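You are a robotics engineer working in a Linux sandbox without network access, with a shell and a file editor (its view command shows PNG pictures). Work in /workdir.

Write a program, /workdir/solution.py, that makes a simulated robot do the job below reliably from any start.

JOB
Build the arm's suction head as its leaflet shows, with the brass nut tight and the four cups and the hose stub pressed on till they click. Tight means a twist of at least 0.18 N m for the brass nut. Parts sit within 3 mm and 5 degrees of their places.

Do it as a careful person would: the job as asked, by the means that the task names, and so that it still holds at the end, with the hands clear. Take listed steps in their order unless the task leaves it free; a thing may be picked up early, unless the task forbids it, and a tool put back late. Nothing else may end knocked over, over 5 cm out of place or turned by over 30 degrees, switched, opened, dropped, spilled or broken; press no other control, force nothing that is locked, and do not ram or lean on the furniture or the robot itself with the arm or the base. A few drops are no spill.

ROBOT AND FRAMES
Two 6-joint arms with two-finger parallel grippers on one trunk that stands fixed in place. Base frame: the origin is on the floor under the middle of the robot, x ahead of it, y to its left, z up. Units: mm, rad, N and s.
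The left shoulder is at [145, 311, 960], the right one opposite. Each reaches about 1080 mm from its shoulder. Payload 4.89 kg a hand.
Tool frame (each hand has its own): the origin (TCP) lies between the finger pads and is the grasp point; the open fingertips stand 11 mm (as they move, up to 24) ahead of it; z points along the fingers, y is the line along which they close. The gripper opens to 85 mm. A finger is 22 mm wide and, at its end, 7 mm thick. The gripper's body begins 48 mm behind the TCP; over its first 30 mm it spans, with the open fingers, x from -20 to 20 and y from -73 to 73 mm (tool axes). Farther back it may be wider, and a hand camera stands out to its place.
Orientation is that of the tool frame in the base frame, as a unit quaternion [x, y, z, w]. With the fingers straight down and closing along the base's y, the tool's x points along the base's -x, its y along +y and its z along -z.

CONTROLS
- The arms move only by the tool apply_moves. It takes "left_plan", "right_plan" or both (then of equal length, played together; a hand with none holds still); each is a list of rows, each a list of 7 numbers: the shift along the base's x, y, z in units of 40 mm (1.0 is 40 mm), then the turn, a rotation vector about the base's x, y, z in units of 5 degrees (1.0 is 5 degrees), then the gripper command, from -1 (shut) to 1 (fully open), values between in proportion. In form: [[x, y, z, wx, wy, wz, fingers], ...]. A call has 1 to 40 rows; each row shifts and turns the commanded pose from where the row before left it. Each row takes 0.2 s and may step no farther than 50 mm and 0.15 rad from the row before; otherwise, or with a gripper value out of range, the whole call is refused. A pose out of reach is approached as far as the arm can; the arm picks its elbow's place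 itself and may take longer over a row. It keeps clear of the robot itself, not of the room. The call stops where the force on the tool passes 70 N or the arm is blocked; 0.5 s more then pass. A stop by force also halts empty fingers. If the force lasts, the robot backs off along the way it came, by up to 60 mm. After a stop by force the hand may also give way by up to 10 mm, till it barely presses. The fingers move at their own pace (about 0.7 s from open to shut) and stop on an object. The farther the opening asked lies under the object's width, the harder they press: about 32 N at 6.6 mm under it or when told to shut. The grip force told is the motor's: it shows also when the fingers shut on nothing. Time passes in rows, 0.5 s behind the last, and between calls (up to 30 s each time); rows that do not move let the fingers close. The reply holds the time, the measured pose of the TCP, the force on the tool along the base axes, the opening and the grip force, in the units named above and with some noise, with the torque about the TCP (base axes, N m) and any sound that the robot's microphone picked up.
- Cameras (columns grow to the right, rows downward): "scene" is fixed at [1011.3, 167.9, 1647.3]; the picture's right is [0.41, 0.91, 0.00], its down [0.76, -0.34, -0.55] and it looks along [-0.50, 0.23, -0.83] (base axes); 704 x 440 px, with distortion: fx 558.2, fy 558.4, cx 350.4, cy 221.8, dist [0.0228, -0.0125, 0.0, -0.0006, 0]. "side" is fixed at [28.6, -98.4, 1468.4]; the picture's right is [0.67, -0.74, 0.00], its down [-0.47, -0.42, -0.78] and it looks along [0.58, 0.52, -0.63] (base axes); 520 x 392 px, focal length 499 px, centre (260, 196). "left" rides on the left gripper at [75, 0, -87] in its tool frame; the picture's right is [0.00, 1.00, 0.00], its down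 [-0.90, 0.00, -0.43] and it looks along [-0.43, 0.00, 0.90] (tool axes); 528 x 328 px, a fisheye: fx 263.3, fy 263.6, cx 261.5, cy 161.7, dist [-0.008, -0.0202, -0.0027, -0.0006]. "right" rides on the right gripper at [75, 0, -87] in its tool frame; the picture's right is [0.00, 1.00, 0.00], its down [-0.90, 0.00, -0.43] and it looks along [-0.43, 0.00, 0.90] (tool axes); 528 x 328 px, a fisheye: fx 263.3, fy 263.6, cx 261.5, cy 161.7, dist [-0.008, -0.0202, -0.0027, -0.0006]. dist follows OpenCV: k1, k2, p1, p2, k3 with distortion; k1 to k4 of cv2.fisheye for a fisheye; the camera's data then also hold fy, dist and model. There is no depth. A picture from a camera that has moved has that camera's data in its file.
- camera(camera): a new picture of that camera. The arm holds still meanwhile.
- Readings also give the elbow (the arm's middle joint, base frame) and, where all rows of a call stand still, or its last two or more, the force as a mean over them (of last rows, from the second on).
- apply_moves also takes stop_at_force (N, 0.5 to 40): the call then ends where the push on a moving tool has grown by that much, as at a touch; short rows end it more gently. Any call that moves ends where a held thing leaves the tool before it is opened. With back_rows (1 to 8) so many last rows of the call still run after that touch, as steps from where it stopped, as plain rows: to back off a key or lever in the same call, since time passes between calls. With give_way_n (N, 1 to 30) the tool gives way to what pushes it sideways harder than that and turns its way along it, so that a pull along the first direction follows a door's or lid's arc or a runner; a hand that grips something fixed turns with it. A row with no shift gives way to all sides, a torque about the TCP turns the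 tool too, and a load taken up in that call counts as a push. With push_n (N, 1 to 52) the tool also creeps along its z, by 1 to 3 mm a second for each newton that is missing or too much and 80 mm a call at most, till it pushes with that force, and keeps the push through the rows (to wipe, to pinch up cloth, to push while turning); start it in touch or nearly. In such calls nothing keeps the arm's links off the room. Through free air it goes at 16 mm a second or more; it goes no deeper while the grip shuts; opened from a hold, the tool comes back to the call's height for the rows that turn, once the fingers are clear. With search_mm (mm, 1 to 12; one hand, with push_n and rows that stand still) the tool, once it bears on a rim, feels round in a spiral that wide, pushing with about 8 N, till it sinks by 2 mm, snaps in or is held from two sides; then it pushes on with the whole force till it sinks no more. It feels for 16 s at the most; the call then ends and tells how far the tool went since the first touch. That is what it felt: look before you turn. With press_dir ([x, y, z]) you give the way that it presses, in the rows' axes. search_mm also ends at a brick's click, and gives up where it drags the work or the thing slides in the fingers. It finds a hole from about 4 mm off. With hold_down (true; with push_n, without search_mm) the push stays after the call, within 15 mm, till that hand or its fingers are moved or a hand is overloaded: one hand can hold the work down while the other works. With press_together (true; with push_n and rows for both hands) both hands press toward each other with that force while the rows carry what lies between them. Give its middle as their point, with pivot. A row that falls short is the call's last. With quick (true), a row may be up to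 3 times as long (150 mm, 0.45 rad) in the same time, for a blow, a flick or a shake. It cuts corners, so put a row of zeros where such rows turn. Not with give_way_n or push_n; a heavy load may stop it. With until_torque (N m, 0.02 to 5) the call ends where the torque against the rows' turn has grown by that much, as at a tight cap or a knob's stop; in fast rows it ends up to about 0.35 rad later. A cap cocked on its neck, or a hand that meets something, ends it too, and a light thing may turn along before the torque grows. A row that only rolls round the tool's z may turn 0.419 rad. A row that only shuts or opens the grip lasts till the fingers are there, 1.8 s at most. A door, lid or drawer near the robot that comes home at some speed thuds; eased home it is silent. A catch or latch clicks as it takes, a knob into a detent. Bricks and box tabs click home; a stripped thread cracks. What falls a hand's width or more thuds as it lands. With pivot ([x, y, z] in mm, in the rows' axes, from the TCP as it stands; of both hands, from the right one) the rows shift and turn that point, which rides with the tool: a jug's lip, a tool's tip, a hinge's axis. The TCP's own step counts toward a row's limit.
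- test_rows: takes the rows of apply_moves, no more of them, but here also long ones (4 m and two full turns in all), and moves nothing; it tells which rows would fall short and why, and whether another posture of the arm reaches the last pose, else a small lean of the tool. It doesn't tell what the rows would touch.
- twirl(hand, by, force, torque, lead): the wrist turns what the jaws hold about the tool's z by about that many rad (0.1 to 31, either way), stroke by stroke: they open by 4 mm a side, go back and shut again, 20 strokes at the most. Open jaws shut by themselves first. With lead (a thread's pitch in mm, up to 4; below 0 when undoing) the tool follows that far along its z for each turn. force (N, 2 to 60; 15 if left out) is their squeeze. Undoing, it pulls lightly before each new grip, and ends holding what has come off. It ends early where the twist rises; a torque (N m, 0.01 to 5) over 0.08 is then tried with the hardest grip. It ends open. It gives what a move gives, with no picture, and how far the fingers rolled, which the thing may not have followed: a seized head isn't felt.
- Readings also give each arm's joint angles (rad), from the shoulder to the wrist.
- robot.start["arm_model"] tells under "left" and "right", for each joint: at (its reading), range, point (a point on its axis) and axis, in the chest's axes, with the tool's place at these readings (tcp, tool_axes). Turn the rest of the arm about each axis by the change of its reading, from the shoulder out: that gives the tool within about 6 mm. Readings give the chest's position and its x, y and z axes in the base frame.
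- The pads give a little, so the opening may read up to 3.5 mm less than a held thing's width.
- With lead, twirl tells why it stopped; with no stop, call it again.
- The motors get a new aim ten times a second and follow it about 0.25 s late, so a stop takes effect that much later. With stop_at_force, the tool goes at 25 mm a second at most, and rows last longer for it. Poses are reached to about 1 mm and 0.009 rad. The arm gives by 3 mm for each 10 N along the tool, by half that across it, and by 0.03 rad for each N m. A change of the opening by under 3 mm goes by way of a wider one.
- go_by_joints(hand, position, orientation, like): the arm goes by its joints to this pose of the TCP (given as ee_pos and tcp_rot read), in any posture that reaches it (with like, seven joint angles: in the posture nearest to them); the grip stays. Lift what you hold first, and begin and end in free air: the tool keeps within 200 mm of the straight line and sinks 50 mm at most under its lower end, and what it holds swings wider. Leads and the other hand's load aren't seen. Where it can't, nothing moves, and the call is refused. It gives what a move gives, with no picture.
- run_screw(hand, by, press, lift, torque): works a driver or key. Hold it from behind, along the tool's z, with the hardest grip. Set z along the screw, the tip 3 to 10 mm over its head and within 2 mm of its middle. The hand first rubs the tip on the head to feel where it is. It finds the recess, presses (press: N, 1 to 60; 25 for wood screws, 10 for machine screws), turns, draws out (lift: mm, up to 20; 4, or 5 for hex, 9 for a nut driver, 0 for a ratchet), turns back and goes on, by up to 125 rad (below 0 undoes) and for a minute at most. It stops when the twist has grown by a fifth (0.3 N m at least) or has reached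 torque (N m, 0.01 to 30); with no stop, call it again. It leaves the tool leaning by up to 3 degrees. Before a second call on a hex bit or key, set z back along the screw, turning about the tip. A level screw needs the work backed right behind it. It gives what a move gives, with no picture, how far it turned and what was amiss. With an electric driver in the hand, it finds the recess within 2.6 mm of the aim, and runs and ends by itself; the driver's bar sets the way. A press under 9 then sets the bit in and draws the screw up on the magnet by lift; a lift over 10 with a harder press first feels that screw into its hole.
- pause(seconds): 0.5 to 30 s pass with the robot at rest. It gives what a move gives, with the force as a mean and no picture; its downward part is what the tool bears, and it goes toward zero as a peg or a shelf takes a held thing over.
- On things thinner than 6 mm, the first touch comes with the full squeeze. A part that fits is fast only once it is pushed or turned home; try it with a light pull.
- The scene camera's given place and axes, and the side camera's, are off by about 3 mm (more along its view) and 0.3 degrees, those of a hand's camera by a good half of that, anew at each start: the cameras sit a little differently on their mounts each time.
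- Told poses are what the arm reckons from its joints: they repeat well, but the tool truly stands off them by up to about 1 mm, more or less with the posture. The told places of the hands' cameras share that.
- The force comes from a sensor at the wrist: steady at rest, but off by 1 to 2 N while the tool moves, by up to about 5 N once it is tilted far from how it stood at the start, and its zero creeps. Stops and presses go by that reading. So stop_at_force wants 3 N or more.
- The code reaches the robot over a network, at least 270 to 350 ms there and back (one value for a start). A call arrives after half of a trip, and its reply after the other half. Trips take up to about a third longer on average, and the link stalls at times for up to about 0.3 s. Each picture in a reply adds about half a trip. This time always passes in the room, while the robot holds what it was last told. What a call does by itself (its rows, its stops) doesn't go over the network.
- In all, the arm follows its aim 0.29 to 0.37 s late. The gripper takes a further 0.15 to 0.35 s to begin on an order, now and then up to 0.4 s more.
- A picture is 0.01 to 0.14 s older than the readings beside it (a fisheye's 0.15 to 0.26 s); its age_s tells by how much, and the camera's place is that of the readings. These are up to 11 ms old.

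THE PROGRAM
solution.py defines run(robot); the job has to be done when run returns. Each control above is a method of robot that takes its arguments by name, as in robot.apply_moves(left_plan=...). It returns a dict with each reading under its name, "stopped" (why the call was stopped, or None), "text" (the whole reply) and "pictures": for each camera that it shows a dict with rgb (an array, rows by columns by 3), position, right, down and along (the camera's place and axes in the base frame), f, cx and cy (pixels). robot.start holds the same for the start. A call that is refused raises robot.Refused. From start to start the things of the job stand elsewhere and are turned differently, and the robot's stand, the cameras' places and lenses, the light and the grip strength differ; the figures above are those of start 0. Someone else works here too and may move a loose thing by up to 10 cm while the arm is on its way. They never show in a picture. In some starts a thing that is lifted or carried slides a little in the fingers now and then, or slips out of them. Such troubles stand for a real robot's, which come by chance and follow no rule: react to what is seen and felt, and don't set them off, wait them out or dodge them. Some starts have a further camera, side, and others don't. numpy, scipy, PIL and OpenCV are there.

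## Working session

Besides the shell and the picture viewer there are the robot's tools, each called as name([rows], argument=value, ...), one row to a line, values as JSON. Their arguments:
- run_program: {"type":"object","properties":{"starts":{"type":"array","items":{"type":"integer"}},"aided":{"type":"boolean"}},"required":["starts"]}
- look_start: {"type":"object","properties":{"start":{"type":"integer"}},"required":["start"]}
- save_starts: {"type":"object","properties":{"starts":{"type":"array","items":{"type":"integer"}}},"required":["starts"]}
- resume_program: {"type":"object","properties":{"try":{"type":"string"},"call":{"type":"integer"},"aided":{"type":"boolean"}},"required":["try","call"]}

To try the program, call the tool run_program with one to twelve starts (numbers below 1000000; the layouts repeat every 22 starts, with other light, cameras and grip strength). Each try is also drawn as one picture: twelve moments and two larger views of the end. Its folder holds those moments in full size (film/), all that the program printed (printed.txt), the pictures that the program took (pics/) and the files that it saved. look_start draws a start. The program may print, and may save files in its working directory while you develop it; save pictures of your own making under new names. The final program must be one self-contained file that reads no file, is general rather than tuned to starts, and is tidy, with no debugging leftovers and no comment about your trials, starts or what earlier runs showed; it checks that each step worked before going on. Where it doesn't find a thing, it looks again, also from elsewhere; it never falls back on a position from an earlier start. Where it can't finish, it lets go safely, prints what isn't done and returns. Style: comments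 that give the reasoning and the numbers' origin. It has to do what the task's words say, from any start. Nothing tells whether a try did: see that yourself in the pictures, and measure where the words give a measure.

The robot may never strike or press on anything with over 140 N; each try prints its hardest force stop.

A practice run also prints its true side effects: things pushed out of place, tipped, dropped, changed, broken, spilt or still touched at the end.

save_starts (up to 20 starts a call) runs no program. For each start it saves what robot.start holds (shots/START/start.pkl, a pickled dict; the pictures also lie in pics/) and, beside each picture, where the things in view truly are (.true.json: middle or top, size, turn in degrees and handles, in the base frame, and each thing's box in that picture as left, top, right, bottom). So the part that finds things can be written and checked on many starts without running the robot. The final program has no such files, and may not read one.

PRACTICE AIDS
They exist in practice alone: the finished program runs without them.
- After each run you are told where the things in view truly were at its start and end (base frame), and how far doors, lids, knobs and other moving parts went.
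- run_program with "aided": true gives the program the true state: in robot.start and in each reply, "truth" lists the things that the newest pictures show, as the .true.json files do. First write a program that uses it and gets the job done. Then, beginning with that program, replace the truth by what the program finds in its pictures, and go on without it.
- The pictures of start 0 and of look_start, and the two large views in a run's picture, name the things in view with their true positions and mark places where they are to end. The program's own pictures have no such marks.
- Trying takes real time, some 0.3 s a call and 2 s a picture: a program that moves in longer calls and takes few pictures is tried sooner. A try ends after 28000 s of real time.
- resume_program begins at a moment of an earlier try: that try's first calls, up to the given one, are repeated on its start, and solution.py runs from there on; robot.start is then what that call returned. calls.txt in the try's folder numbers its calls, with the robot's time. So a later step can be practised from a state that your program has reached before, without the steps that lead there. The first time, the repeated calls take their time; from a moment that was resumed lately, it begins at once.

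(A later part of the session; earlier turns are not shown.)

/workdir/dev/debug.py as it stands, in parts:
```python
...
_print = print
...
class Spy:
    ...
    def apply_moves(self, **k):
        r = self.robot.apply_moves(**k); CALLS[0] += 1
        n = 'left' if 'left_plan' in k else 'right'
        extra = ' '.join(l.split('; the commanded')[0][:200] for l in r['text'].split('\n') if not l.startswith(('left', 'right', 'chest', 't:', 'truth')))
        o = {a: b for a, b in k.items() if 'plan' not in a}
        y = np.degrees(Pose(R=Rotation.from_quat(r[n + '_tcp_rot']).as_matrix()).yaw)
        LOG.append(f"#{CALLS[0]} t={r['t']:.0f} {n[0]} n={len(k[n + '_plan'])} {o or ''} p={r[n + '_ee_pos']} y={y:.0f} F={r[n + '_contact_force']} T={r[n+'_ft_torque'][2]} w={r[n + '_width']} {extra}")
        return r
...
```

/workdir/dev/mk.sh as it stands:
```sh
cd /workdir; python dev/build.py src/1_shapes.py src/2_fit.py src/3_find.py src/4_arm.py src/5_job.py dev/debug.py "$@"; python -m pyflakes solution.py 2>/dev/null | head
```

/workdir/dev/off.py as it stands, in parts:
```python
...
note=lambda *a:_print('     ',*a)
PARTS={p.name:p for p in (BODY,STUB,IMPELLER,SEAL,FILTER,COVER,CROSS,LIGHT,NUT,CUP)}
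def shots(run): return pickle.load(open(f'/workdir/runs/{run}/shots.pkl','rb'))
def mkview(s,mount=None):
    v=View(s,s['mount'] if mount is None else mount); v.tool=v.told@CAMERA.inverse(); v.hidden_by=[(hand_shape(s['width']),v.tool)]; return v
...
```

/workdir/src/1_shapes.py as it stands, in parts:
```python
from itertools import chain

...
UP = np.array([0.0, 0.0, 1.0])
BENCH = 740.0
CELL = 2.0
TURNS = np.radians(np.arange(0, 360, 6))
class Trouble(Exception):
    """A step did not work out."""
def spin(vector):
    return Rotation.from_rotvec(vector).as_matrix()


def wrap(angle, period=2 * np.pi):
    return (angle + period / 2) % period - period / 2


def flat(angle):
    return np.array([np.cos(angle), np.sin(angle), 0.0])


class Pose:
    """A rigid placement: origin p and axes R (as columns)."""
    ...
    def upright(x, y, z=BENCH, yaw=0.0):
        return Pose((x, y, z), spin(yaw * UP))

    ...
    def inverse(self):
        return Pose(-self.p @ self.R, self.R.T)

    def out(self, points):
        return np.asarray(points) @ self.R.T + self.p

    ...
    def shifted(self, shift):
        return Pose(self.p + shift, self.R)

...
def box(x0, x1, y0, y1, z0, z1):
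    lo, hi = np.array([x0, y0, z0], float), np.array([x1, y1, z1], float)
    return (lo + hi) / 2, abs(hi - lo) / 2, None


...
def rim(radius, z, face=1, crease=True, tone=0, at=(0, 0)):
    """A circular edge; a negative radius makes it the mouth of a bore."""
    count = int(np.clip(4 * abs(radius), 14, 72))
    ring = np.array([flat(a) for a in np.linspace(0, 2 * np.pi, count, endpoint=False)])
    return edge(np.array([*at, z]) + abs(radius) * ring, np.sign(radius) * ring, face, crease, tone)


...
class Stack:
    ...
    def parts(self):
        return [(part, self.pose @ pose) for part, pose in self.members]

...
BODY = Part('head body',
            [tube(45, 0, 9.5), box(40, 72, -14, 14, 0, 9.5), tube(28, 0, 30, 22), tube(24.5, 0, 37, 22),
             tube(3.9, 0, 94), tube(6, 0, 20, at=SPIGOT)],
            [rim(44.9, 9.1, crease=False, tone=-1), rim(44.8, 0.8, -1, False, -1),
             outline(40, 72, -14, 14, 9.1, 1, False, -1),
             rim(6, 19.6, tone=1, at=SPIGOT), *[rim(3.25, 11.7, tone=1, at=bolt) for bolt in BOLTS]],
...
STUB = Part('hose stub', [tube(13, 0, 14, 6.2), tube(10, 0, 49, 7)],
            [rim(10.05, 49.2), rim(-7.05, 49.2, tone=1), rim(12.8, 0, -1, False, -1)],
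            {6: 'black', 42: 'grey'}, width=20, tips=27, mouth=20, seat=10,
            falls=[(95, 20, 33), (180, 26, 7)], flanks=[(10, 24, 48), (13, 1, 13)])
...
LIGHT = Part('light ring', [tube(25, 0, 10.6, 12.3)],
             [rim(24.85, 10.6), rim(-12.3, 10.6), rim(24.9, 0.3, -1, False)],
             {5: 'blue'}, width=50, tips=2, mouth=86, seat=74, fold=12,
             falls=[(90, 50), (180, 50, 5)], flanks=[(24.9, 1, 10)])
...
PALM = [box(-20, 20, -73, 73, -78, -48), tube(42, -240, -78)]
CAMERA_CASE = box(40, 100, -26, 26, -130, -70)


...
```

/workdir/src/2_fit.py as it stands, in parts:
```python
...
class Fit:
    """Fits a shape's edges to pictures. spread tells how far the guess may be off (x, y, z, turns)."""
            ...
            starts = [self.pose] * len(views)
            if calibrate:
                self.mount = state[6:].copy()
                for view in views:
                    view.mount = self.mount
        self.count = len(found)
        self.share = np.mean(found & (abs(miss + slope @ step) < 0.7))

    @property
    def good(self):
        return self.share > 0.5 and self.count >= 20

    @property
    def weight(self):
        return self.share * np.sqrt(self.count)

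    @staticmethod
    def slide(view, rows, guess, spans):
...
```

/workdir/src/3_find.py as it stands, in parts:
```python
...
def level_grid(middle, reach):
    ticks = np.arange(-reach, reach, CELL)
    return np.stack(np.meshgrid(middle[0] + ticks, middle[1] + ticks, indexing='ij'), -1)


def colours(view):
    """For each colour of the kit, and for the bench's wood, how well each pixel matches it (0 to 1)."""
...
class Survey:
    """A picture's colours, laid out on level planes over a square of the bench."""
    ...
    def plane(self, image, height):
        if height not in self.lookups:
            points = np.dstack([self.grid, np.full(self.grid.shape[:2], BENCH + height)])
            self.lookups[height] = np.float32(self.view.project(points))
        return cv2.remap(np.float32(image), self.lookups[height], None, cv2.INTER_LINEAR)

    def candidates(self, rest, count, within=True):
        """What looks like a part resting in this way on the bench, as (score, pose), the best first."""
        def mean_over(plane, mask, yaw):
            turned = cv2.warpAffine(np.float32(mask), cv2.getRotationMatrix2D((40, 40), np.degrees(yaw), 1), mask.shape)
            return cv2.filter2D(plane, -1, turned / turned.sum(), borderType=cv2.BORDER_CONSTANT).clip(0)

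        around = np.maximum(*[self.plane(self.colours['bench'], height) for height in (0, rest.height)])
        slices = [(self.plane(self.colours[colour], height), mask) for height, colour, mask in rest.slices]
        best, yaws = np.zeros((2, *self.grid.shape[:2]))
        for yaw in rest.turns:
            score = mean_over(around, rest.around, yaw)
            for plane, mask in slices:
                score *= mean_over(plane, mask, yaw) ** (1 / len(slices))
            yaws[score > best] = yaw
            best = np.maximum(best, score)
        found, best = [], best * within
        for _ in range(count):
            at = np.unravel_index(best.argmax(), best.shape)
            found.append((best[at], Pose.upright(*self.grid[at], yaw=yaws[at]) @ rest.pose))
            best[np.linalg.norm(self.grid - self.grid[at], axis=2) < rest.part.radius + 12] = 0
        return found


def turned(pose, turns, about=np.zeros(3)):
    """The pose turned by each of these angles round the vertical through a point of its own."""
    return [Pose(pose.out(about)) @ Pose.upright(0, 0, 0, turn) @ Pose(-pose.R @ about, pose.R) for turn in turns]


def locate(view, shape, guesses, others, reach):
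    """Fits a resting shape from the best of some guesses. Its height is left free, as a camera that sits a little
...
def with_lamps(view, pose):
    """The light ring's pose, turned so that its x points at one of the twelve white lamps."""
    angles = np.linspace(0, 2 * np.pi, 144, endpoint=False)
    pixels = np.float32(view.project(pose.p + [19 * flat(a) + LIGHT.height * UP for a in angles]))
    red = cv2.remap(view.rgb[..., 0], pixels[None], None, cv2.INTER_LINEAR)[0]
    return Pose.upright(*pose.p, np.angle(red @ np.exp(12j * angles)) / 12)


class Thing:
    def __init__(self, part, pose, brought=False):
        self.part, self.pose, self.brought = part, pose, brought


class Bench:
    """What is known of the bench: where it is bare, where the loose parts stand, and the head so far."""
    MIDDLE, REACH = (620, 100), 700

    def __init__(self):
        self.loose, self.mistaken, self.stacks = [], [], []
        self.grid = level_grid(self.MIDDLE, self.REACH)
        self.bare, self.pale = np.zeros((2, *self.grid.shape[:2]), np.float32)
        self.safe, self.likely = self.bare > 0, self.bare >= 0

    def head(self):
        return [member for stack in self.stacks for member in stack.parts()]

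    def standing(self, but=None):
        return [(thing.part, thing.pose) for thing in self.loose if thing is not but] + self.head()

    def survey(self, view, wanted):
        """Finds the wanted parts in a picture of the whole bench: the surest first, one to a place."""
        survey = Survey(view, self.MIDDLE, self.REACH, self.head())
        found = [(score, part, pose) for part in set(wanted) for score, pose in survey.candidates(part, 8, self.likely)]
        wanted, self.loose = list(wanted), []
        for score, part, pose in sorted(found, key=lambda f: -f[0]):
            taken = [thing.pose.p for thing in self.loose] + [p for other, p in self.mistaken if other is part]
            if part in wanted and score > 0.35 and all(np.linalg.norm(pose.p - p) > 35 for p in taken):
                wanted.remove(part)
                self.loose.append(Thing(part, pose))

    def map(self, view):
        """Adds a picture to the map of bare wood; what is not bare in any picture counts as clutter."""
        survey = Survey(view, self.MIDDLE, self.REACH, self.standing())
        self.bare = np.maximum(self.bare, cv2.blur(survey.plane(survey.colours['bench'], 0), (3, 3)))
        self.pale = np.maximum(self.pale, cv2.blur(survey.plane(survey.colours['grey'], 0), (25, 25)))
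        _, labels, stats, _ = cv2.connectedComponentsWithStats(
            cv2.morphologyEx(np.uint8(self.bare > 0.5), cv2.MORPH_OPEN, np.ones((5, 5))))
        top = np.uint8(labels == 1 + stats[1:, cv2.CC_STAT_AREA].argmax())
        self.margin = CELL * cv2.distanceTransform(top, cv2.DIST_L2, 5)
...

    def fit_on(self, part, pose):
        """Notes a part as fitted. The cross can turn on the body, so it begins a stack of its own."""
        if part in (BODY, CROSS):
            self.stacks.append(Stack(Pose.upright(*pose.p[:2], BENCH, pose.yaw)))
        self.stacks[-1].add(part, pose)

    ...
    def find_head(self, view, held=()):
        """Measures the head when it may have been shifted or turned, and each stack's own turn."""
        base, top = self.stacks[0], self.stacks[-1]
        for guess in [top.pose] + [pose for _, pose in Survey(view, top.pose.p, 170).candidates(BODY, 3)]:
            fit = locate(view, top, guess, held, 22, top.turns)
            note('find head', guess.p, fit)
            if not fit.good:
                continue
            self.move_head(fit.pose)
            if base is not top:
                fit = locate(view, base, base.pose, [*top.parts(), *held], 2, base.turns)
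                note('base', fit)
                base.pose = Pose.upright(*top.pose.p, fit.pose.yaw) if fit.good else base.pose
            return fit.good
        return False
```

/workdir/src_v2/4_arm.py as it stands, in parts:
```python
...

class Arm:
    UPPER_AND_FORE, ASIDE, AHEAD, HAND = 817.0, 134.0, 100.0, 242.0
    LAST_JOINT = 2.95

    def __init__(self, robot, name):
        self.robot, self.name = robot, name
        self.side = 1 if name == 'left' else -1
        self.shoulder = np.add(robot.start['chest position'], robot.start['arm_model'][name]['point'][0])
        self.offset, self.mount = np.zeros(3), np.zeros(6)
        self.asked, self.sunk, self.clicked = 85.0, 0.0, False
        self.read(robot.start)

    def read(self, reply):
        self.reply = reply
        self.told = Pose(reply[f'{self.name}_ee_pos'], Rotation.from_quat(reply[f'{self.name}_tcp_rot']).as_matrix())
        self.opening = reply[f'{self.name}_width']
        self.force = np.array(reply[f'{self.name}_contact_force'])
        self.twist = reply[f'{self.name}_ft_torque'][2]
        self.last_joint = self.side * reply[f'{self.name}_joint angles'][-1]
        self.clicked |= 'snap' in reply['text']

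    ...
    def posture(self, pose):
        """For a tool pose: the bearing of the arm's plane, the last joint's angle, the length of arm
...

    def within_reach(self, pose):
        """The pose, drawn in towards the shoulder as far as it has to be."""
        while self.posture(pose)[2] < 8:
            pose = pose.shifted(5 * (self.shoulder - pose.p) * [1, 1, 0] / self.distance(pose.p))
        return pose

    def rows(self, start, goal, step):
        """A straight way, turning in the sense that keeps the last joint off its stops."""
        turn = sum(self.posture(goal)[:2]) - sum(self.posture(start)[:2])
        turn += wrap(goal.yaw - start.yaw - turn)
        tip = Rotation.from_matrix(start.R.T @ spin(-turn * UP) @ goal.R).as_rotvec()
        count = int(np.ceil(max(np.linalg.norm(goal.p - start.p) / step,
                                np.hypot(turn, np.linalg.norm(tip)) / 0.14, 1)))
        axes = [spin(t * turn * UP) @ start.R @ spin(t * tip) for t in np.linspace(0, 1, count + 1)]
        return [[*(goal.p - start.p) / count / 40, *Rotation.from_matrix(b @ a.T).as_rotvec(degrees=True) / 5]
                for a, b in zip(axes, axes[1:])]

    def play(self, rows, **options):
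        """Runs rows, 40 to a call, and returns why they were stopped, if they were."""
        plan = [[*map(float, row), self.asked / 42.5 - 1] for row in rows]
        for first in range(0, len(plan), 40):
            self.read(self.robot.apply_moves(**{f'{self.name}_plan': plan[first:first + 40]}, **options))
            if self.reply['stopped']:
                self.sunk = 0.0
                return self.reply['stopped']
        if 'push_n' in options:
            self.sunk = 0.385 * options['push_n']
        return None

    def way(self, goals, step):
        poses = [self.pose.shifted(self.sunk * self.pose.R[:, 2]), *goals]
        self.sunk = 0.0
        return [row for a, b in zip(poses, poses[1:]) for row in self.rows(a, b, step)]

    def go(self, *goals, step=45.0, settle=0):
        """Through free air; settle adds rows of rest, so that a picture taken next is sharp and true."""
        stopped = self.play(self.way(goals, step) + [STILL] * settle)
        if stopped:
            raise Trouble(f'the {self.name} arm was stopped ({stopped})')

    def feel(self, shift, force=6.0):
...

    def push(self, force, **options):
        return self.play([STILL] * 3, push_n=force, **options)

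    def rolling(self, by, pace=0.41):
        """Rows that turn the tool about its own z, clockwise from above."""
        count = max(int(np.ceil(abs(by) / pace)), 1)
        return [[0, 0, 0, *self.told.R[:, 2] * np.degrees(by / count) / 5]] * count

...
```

```bash
cd /workdir && python - <<'E'
p='src/3_find.py'; s=open(p).read()
a=s.index('class Thing:'); b=s.index('    def fit_on')
s=s[:a]+'''class Thing:
    """A loose part. brought says that the robot has set it down within easy reach."""

    def __init__(self, rest, pose, brought=False):
        self.rest, self.part, self.pose, self.brought = rest, rest.part, pose, brought

    @property
    def place(self):
        return np.append(self.pose.out(self.part.middle)[:2], BENCH)

    @property
    def yaw(self):
        return (self.pose @ self.rest.pose.inverse()).yaw


class Bench:
    """What is known of the bench: where it is bare, where the loose parts are, and the head so far."""
    MIDDLE, REACH = (620, 100), 700

    def __init__(self):
        self.loose, self.mistaken, self.stacks, self.fallen = [], [], [], set()
        self.grid = level_grid(self.MIDDLE, self.REACH)
        self.bare, self.pale = np.zeros((2, *self.grid.shape[:2]), np.float32)
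        self.safe, self.likely = self.bare > 0, self.bare >= 0

    def head(self):
        return [member for stack in self.stacks for member in stack.parts()]

    def standing(self, but=None):
        return [(thing.part, thing.pose) for thing in self.loose if thing is not but] + self.head()

    def survey(self, view, wanted):
        """Finds the wanted parts in a picture of the whole bench: the surest first, one to a place."""
        survey = Survey(view, self.MIDDLE, self.REACH, self.head())
        found = [(score, Thing(rest, pose)) for part in set(wanted)
                 for rest in (part.rests if part in self.fallen else [part.upright])
                 for score, pose in survey.candidates(rest, 8, self.likely)]
        wanted, things = list(wanted), []
        for score, thing in sorted(found, key=lambda f: -f[0]):
            part = thing.part
            taken = [other.place for other in things] + [p for other, p in self.mistaken if other is part]
            if part in wanted and score > 0.35 and all(np.linalg.norm(thing.place - p) > 35 for p in taken):
                wanted.remove(part)
                things.append(Thing(part.upright, Pose.upright(*thing.place, thing.yaw)))
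        return things

    def map(self, view):
        """Adds a picture to the map of bare wood; what is not bare in any picture counts as clutter."""
        survey = Survey(view, self.MIDDLE, self.REACH, self.standing())
        self.bare = np.maximum(self.bare, cv2.blur(survey.plane(survey.colours['bench'], 0), (3, 3)))
        self.pale = np.maximum(self.pale, cv2.blur(survey.plane(survey.colours['grey'], 0), (25, 25)))
        _, labels, stats, _ = cv2.connectedComponentsWithStats(
            cv2.morphologyEx(np.uint8(self.bare > 0.5), cv2.MORPH_OPEN, np.ones((5, 5))))
        top = np.uint8(labels == 1 + stats[1:, cv2.CC_STAT_AREA].argmax())
        self.margin = CELL * cv2.distanceTransform(top, cv2.DIST_L2, 5)
        depth = CELL * cv2.distanceTransform(1 - top, cv2.DIST_L2, 5)
        heights = np.minimum(2.5 * depth, np.where(self.pale > 0.25, 265, 30))
        points = np.dstack([self.grid, BENCH + heights])[::4, ::4]
        self.clutter = points[(depth[::4, ::4] > 2) & (depth[::4, ::4] < 200)]

    def obstacles(self, near, but=None):
        points = np.vstack([self.clutter, *[pose.out(part.skin) for part, pose in self.standing(but)]])
        return points[np.hypot(*(points - near)[:, :2].T) < 450]

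    def free_spots(self, part, near, limits):
        """Bare spots for a part, the best first: roomy, near a place, and within limits, a list of (arm, farthest)."""
        grid, room = self.grid[::4, ::4], self.margin[::4, ::4]
        for other, pose in self.standing():
            room = np.minimum(room, np.linalg.norm(grid - pose.p[:2], axis=2) - other.radius - 40 * (other is BODY))
        rating = np.minimum(room - part.radius, 45) - 0.06 * np.linalg.norm(grid - near[:2], axis=2)
        rating[(room < min(part.radius + 8, 62)) | ~self.safe[::4, ::4]] = -np.inf
        for arm, farthest in limits:
            distance = np.linalg.norm(grid - arm.shoulder[:2], axis=2)
            rating[(distance > farthest) | (distance < 380)] = -np.inf
        spots = []
        while len(spots) < 10 and rating.max() > -np.inf:
            spots.append(np.append(grid[np.unravel_index(rating.argmax(), rating.shape)], BENCH))
            rating[np.linalg.norm(grid - spots[-1][:2], axis=2) < 60] = -np.inf
        return spots

    def mark_safe(self):
        """Walls in shade can look like wood, so things are set down only within the patch that the kit lay on."""
        cells = [(thing.pose.p[:2] - self.grid[0, 0])[::-1] / CELL for thing in self.loose if thing.part is not STUB]
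        patch = cv2.fillConvexPoly(np.uint8(self.safe), cv2.convexHull(np.int32(cells)), 1)
        outside = CELL * cv2.distanceTransform(1 - patch, cv2.DIST_L2, 5)
        self.safe, self.likely = outside < 14, (outside < 300) * np.where(self.margin > 0, 1, 0.7)

    def shun(self, spot):
        self.safe &= np.linalg.norm(self.grid - spot[:2], axis=2) > 50

    def sightings(self, view, survey, rests, thing):
        """The ways in which a picture may show a thing, as (fit, thing), in groups by place, the likeliest first."""
        part, guess = thing.part, thing.place
        known = [other.place for other in self.loose if other is not thing]
        found = [(score, Thing(rest, pose)) for rest in rests for score, pose in survey.candidates(rest, 4) if score > 0.3]
        found.sort(key=lambda f: np.linalg.norm(f[1].place - guess) / 300 - f[0]
                   + any(np.linalg.norm(f[1].place - p) < 20 for p in known))
        while found:
            place, fits = found[0][1].place, []
            others = [(other, pose) for other, pose in self.standing(thing) if np.linalg.norm(pose.p - place) > 30]
            for score, seen in [f for f in found if np.linalg.norm(f[1].place - place) < 20]:
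                found.remove((score, seen))
                turns = np.radians([0, -12, 12, 168, 180, 192]) if seen.rest.lying else seen.rest.turns
                fit = locate(view, part, turned(seen.pose, turns, part.middle), others, 18 if part is BODY else 6)
                note('seen', part.name, round(np.degrees(seen.rest.tilt)), score, fit)
                fits += [(fit, Thing(seen.rest, fit.pose))] * fit.good
            yield fits

    def recognise(self, view, thing):
        """Measures a loose part in a close picture; it may have been moved by a hand's width, or have fallen over."""
        part, survey = thing.part, Survey(view, thing.place, 170, self.head())
        for rests in ([part.upright], part.rests)[part in self.fallen:]:
            for fits in filter(None, self.sightings(view, survey, rests, thing)):
                _, seen = max(fits, key=lambda f: f[0].weight)
                thing.rest, thing.pose = seen.rest, with_lamps(view, seen.pose) if seen.rest is LIGHT.upright else seen.pose
                self.loose = [t for t in self.loose if t is thing or np.linalg.norm(t.place - thing.place) > 18]
                return True
        return False

'''+s[b:]
s=s.replace('''Survey(view, top.pose.p, 170).candidates(BODY, 3)]:
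            fit = locate(view, top, guess, held, 22, top.turns)''','''Survey(view, top.pose.p, 170).candidates(BODY.upright, 3)]:
            fit = locate(view, top, turned(guess, TURNS), held, 22)''')
s=s.replace("locate(view, base, base.pose, [*top.parts(), *held], 2, base.turns)","locate(view, base, turned(base.pose, TURNS), [*top.parts(), *held], 2)")
open(p,'w').write(s)

p='src/4_arm.py'; s=open(p).read()
s=s.replace("CAMERA_CASE = box(40, 100, -26, 26, -130, -70)\n","")
s=s.replace('''

class Arm:''','''

def lean_of(pose):
    return np.arcsin(pose.R[2, 0])


def rows_along(poses):
    return [[*(b.p - a.p) / 40, *Rotation.from_matrix(b.R @ a.R.T).as_rotvec(degrees=True) / 5]
            for a, b in zip(poses, poses[1:])]


class Arm:''')
s=s.replace("self.asked, self.sunk, self.clicked = 85.0, 0.0, False","self.asked, self.sunk, self.clicked, self.beyond = 85.0, 0.0, False, []")
s=s.replace('''        self.twist = reply''','''        self.squeeze = reply[f'{self.name}_finger_force']
        self.twist = reply''')
a=s.index('    def within_reach'); b=s.index('    def push(')
s=s[:a]+'''    def within_reach(self, pose):
        """The pose, drawn in towards the shoulder as far as it has to be."""
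        while (slack := self.posture(pose)[2]) < 8:
            pose = pose.shifted((9 - slack) * (self.shoulder - pose.p) * [1, 1, 0] / self.distance(pose.p))
        return pose

    def path(self, start, goals, step):
        """Poses a row apart along straight ways, kept in reach, turning in the sense that spares the last joint."""
        poses = [start]
        for goal in map(self.within_reach, goals):
            start = poses[-1]
            turn = sum(self.posture(goal)[:2]) - sum(self.posture(start)[:2])
            turn += wrap(goal.yaw - start.yaw - turn)
            tip = Rotation.from_matrix(start.R.T @ spin(-turn * UP) @ goal.R).as_rotvec()
            least = max(np.linalg.norm(goal.p - start.p) / step, np.hypot(turn, np.linalg.norm(tip)) / 0.14)
            for rows in count(max(int(np.ceil(least - 0.02)), 1)):
                leg = [self.within_reach(Pose(start.p + t * (goal.p - start.p), spin(t * turn * UP) @ start.R @ spin(t * tip)))
                       for t in np.linspace(0, 1, rows + 1)[1:]]
                if all(np.linalg.norm(b.p - a.p) < 49 for a, b in zip([start] + leg, leg)):
                    break
            poses += leg
        return poses

    def play(self, rows, **options):
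        """Runs up to 40 rows and returns why they were stopped, if they were."""
        plan = [[*map(float, row), self.asked / 42.5 - 1] for row in rows]
        self.read(self.robot.apply_moves(**{f'{self.name}_plan': plan}, **options))
        if self.reply['stopped']:
            self.sunk = 0.0
        elif 'push_n' in options:
            self.sunk = 0.385 * options['push_n']
        return self.reply['stopped']

    def way(self, goals, step):
        start, self.sunk = self.pose.shifted(self.sunk * self.pose.R[:, 2]), 0.0
        return self.path(start, goals, step)

    def go(self, *goals, step=45.0, settle=0):
        """Through free air; settle adds rows of rest, so that a picture taken next is sharp and true."""
        poses = self.way(goals, step)
        poses += poses[-1:] * settle
        for first in range(0, len(poses) - 1, 40):
            leg = poses[first:first + 41]
            stopped = self.play(rows_along(leg))
            if stopped:
                raise Trouble(f'the {self.name} arm was {stopped}')
            if not self.pose.near(leg[-1], 10, 0.1):
                self.beyond.append(poses[-1])
                raise Trouble(f'the {self.name} arm falls short')

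    def feel(self, shift, force=6.0):
        """Moves slowly until the tool meets something, and tells whether it did."""
        step = max(8.0, np.linalg.norm(shift) / 30)
        return bool(self.play(rows_along(self.way([self.pose.shifted(shift)], step)), stop_at_force=force))

'''+s[b:]
s=s.replace('''        count = max(int(np.ceil(abs(by) / pace)), 1)
        return [[0, 0, 0, *self.told.R[:, 2] * np.degrees(by / count) / 5]] * count''','''        rows = max(int(np.ceil(abs(by) / pace)), 1)
        return [[0, 0, 0, *self.told.R[:, 2] * np.degrees(by / rows) / 5]] * rows''')
open(p,'w').write(s)

p='src/1_shapes.py'; s=open(p).read()
s=s.replace("from itertools import chain","from itertools import chain, count")
s=s.replace('''    @property
    def yaw(self):''','''    def near(self, other, distance, angle):
        return np.linalg.norm(self.p - other.p) < distance and np.sum(self.R * other.R) > 1 + 2 * np.cos(angle)

    @property
    def yaw(self):''',1)
s=s.replace('''    count = int(np.clip(4 * abs(radius), 14, 72))
    ring = np.array([flat(a) for a in np.linspace(0, 2 * np.pi, count, endpoint=False)])''','''    ring = np.array([flat(a) for a in np.linspace(0, 2 * np.pi, int(np.clip(4 * abs(radius), 14, 72)), endpoint=False)])''')
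open(p,'w').write(s)
p='src/3_find.py'; s=open(p).read()
s=s.replace("def candidates(self, rest, count, within=True):","def candidates(self, rest, number, within=True):").replace("for _ in range(count):","for _ in range(number):")
open(p,'w').write(s)
E
cat > dev/t4.py <<'E'
# offline: fixed-height seat check on all logged 'placed' pictures
exec(open('/workdir/dev/off.py').read())
import glob,re,os
SEATED=np.array([0.4,0.4,0.4,0.01,0.01,0.1])
for run in sorted(glob.glob('/workdir/runs/02[45]_*')):
    if not os.path.exists(run+'/log.txt'): continue
    S=shots(os.path.basename(run)); part=None; row=''
    for l in open(run+'/log.txt'):
        if '=====' in l: part=PARTS[l.split('=====')[1].strip()]
        m=re.match(r'#\d+ shot (\d+)',l)
        if m: i=int(m[1])
        m=re.match(r'\s+placed \[(.*?)\] yaw (\S+) .* \[(.*?)\]',l)
        if m and part.name in sys.argv[1:]:
            p=np.array(m[1].split(),float)-np.array(m[3].split(),float); v=mkview(S[i]); T=things(S[i])
            mine=[t for t in T if t[0] is part and np.linalg.norm((t[1].p-p)[:2])<5]
            others=[t for t in T if not any(t is x for x in mine) and np.linalg.norm((t[1].p-p)[:2])<70]
            f=Fit([v],part,Pose.upright(*p,np.radians(float(m[2]))),SEATED,others,reach=1)
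            row+=f' {part.name[:3]}{mine[0][1].p[2]-p[2] if mine else 99:+.0f}:{f.share:.2f}/{f.count}({np.linalg.norm((f.pose.p-p)[:2]):.1f})'
    _print(os.path.basename(run)[2:],row)
E
cat > /tmp/stub5.py <<'E'
E
python dev/build.py src/1_shapes.py src/2_fit.py src/3_find.py src/4_arm.py src/5_job.py dev/debug.py && python dev/t4.py impeller "seal ring" "pleated filter" "filter cover" "hose stub" "brass nut"
```

```text
4_start0  hos+0:0.80/83(0.0) imp+0:0.88/25(0.1) sea+0:0.94/108(0.2) ple+0:0.61/89(0.2) fil+0:0.95/96(0.3) bra+0:0.78/79(0.1)
4_start1  hos+0:0.75/83(0.1) imp+0:0.87/31(0.2) sea+0:0.62/107(0.2) ple+0:0.60/92(0.2) fil+0:0.85/96(0.3)
4_start12  hos+0:0.82/83(0.1) imp+0:0.69/29(0.2) sea+0:0.74/106(0.0) ple+0:0.48/91(0.1) fil+0:0.84/92(0.3)
4_start3  hos+0:0.75/83(0.1) imp+0:0.68/31(0.1) sea+0:0.82/106(0.2) ple+0:0.57/93(0.3) fil+0:0.89/97(0.4)
4_start5 
4_start8 
5_start1  hos+0:0.77/83(0.1) imp+0:0.53/30(0.2) imp+0:0.57/30(0.2) imp+0:0.65/31(0.3) imp+0:0.65/31(0.3) imp+0:0.67/30(0.1) sea-1:0.50/103(0.7) sea-1:0.55/105(0.8) sea-1:0.45/108(0.8) ple+0:0.63/93(0.3) fil+0:0.85/97(0.2) bra+0:0.87/91(0.4) bra+0:0.95/91(0.3) bra+0:0.90/90(0.4) bra+0:0.93/90(0.4) bra+0:0.84/90(0.5)
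5_start11  hos+0:0.82/82(0.1) imp+0:0.97/32(0.3) sea+0:0.77/105(0.1) ple+0:0.58/91(0.2) fil+0:0.81/95(0.3) bra+0:0.89/90(0.3)
5_start13  hos+0:0.77/83(0.1) imp+0:0.58/33(0.2) imp+0:0.42/33(0.1) imp+0:0.62/34(0.1) imp+0:0.58/33(0.1) imp+0:0.62/32(0.2) imp+0:0.48/33(0.1) imp+0:0.61/31(0.2) imp+0:0.58/31(0.1) imp+0:0.44/34(0.2) imp+0:0.47/34(0.2) imp+0:0.48/33(0.1)
5_start15  hos+0:0.85/82(0.1) imp+0:0.82/33(0.0) imp+0:0.79/33(0.1) imp+99:0.09/35(0.0) imp+99:0.00/31(0.0) imp+99:0.03/29(0.0) imp+99:0.10/30(0.1) imp+99:0.08/26(0.0) imp+0:0.74/27(0.0) imp+0:0.78/27(0.1) imp+0:0.90/30(0.2) sea+0:0.87/105(0.2) ple+0:0.63/90(0.2) fil+0:0.85/94(0.1) bra+0:0.79/90(0.5)
5_start18  hos+0:0.93/82(0.2) imp+0:0.73/33(0.1) sea+0:0.91/105(0.3) ple+0:0.51/93(0.4) fil+0:0.92/95(0.4)
5_start2  hos+0:0.72/82(0.1) imp+0:0.59/32(0.2) sea-1:0.70/108(0.4) ple+0:0.52/93(0.3) fil+0:0.84/98(0.2) bra+0:0.87/91(0.4) bra+0:0.94/90(0.5) bra+0:0.91/90(0.5)
5_start3  hos+99:0.19/73(0.2) hos+99:0.08/84(0.1) hos+99:0.22/77(0.2) hos+99:0.24/68(0.3)
5_start4  hos+0:0.80/83(0.0) imp+0:0.74/31(0.1) sea+0:0.68/103(0.1) ple+0:0.64/94(0.1) fil+0:0.84/96(0.3) bra+0:0.87/90(0.2)
5_start5  hos+0:0.69/83(0.3) imp+0:0.68/28(0.1) imp+0:0.75/28(0.1) imp+0:0.66/29(0.1) imp+0:0.66/29(0.1) imp+99:0.09/23(0.0) imp+99:0.03/31(0.0) imp+99:0.03/29(0.0) imp+0:0.79/29(0.1) imp+0:0.76/29(0.1) imp+0:0.70/27(0.2) imp+0:0.70/27(0.2) imp+0:0.56/27(0.1)
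5_start6  hos+0:0.82/83(0.1) imp+0:0.63/30(0.2) imp+0:0.66/32(0.2) imp+99:0.16/31(0.1) imp+99:0.23/26(0.1) imp+99:0.26/31(0.1) imp+99:0.20/30(0.0) imp+0:0.67/30(0.1) imp+0:0.70/30(0.1) imp+99:0.12/33(0.0) imp+99:0.17/29(0.1)
5_start8  hos+0:0.84/82(0.1) imp+0:0.84/32(0.0) imp+0:0.81/32(0.1) imp+99:0.00/34(0.0) imp+99:0.03/31(0.0) imp+99:0.03/29(0.0) imp+99:0.04/28(0.0) imp+0:0.90/30(0.1) imp+0:0.77/30(0.1) imp+99:0.07/29(0.0) imp+99:0.04/27(0.0) imp+99:0.10/31(0.1) imp+0:0.82/33(0.2) sea-1:0.64/107(0.5) ple+99:0.16/96(0.1) ple+99:0.22/81(0.3) ple+99:0.35/81(0.4) ple+99:0.39/80(0.3)
5_start9  hos+0:0.78/83(0.2) imp+0:0.88/32(0.2) sea+0:0.86/104(0.1) ple+0:0.65/93(0.2) fil+0:0.83/90(0.3) bra+0:0.87/90(0.4)
```

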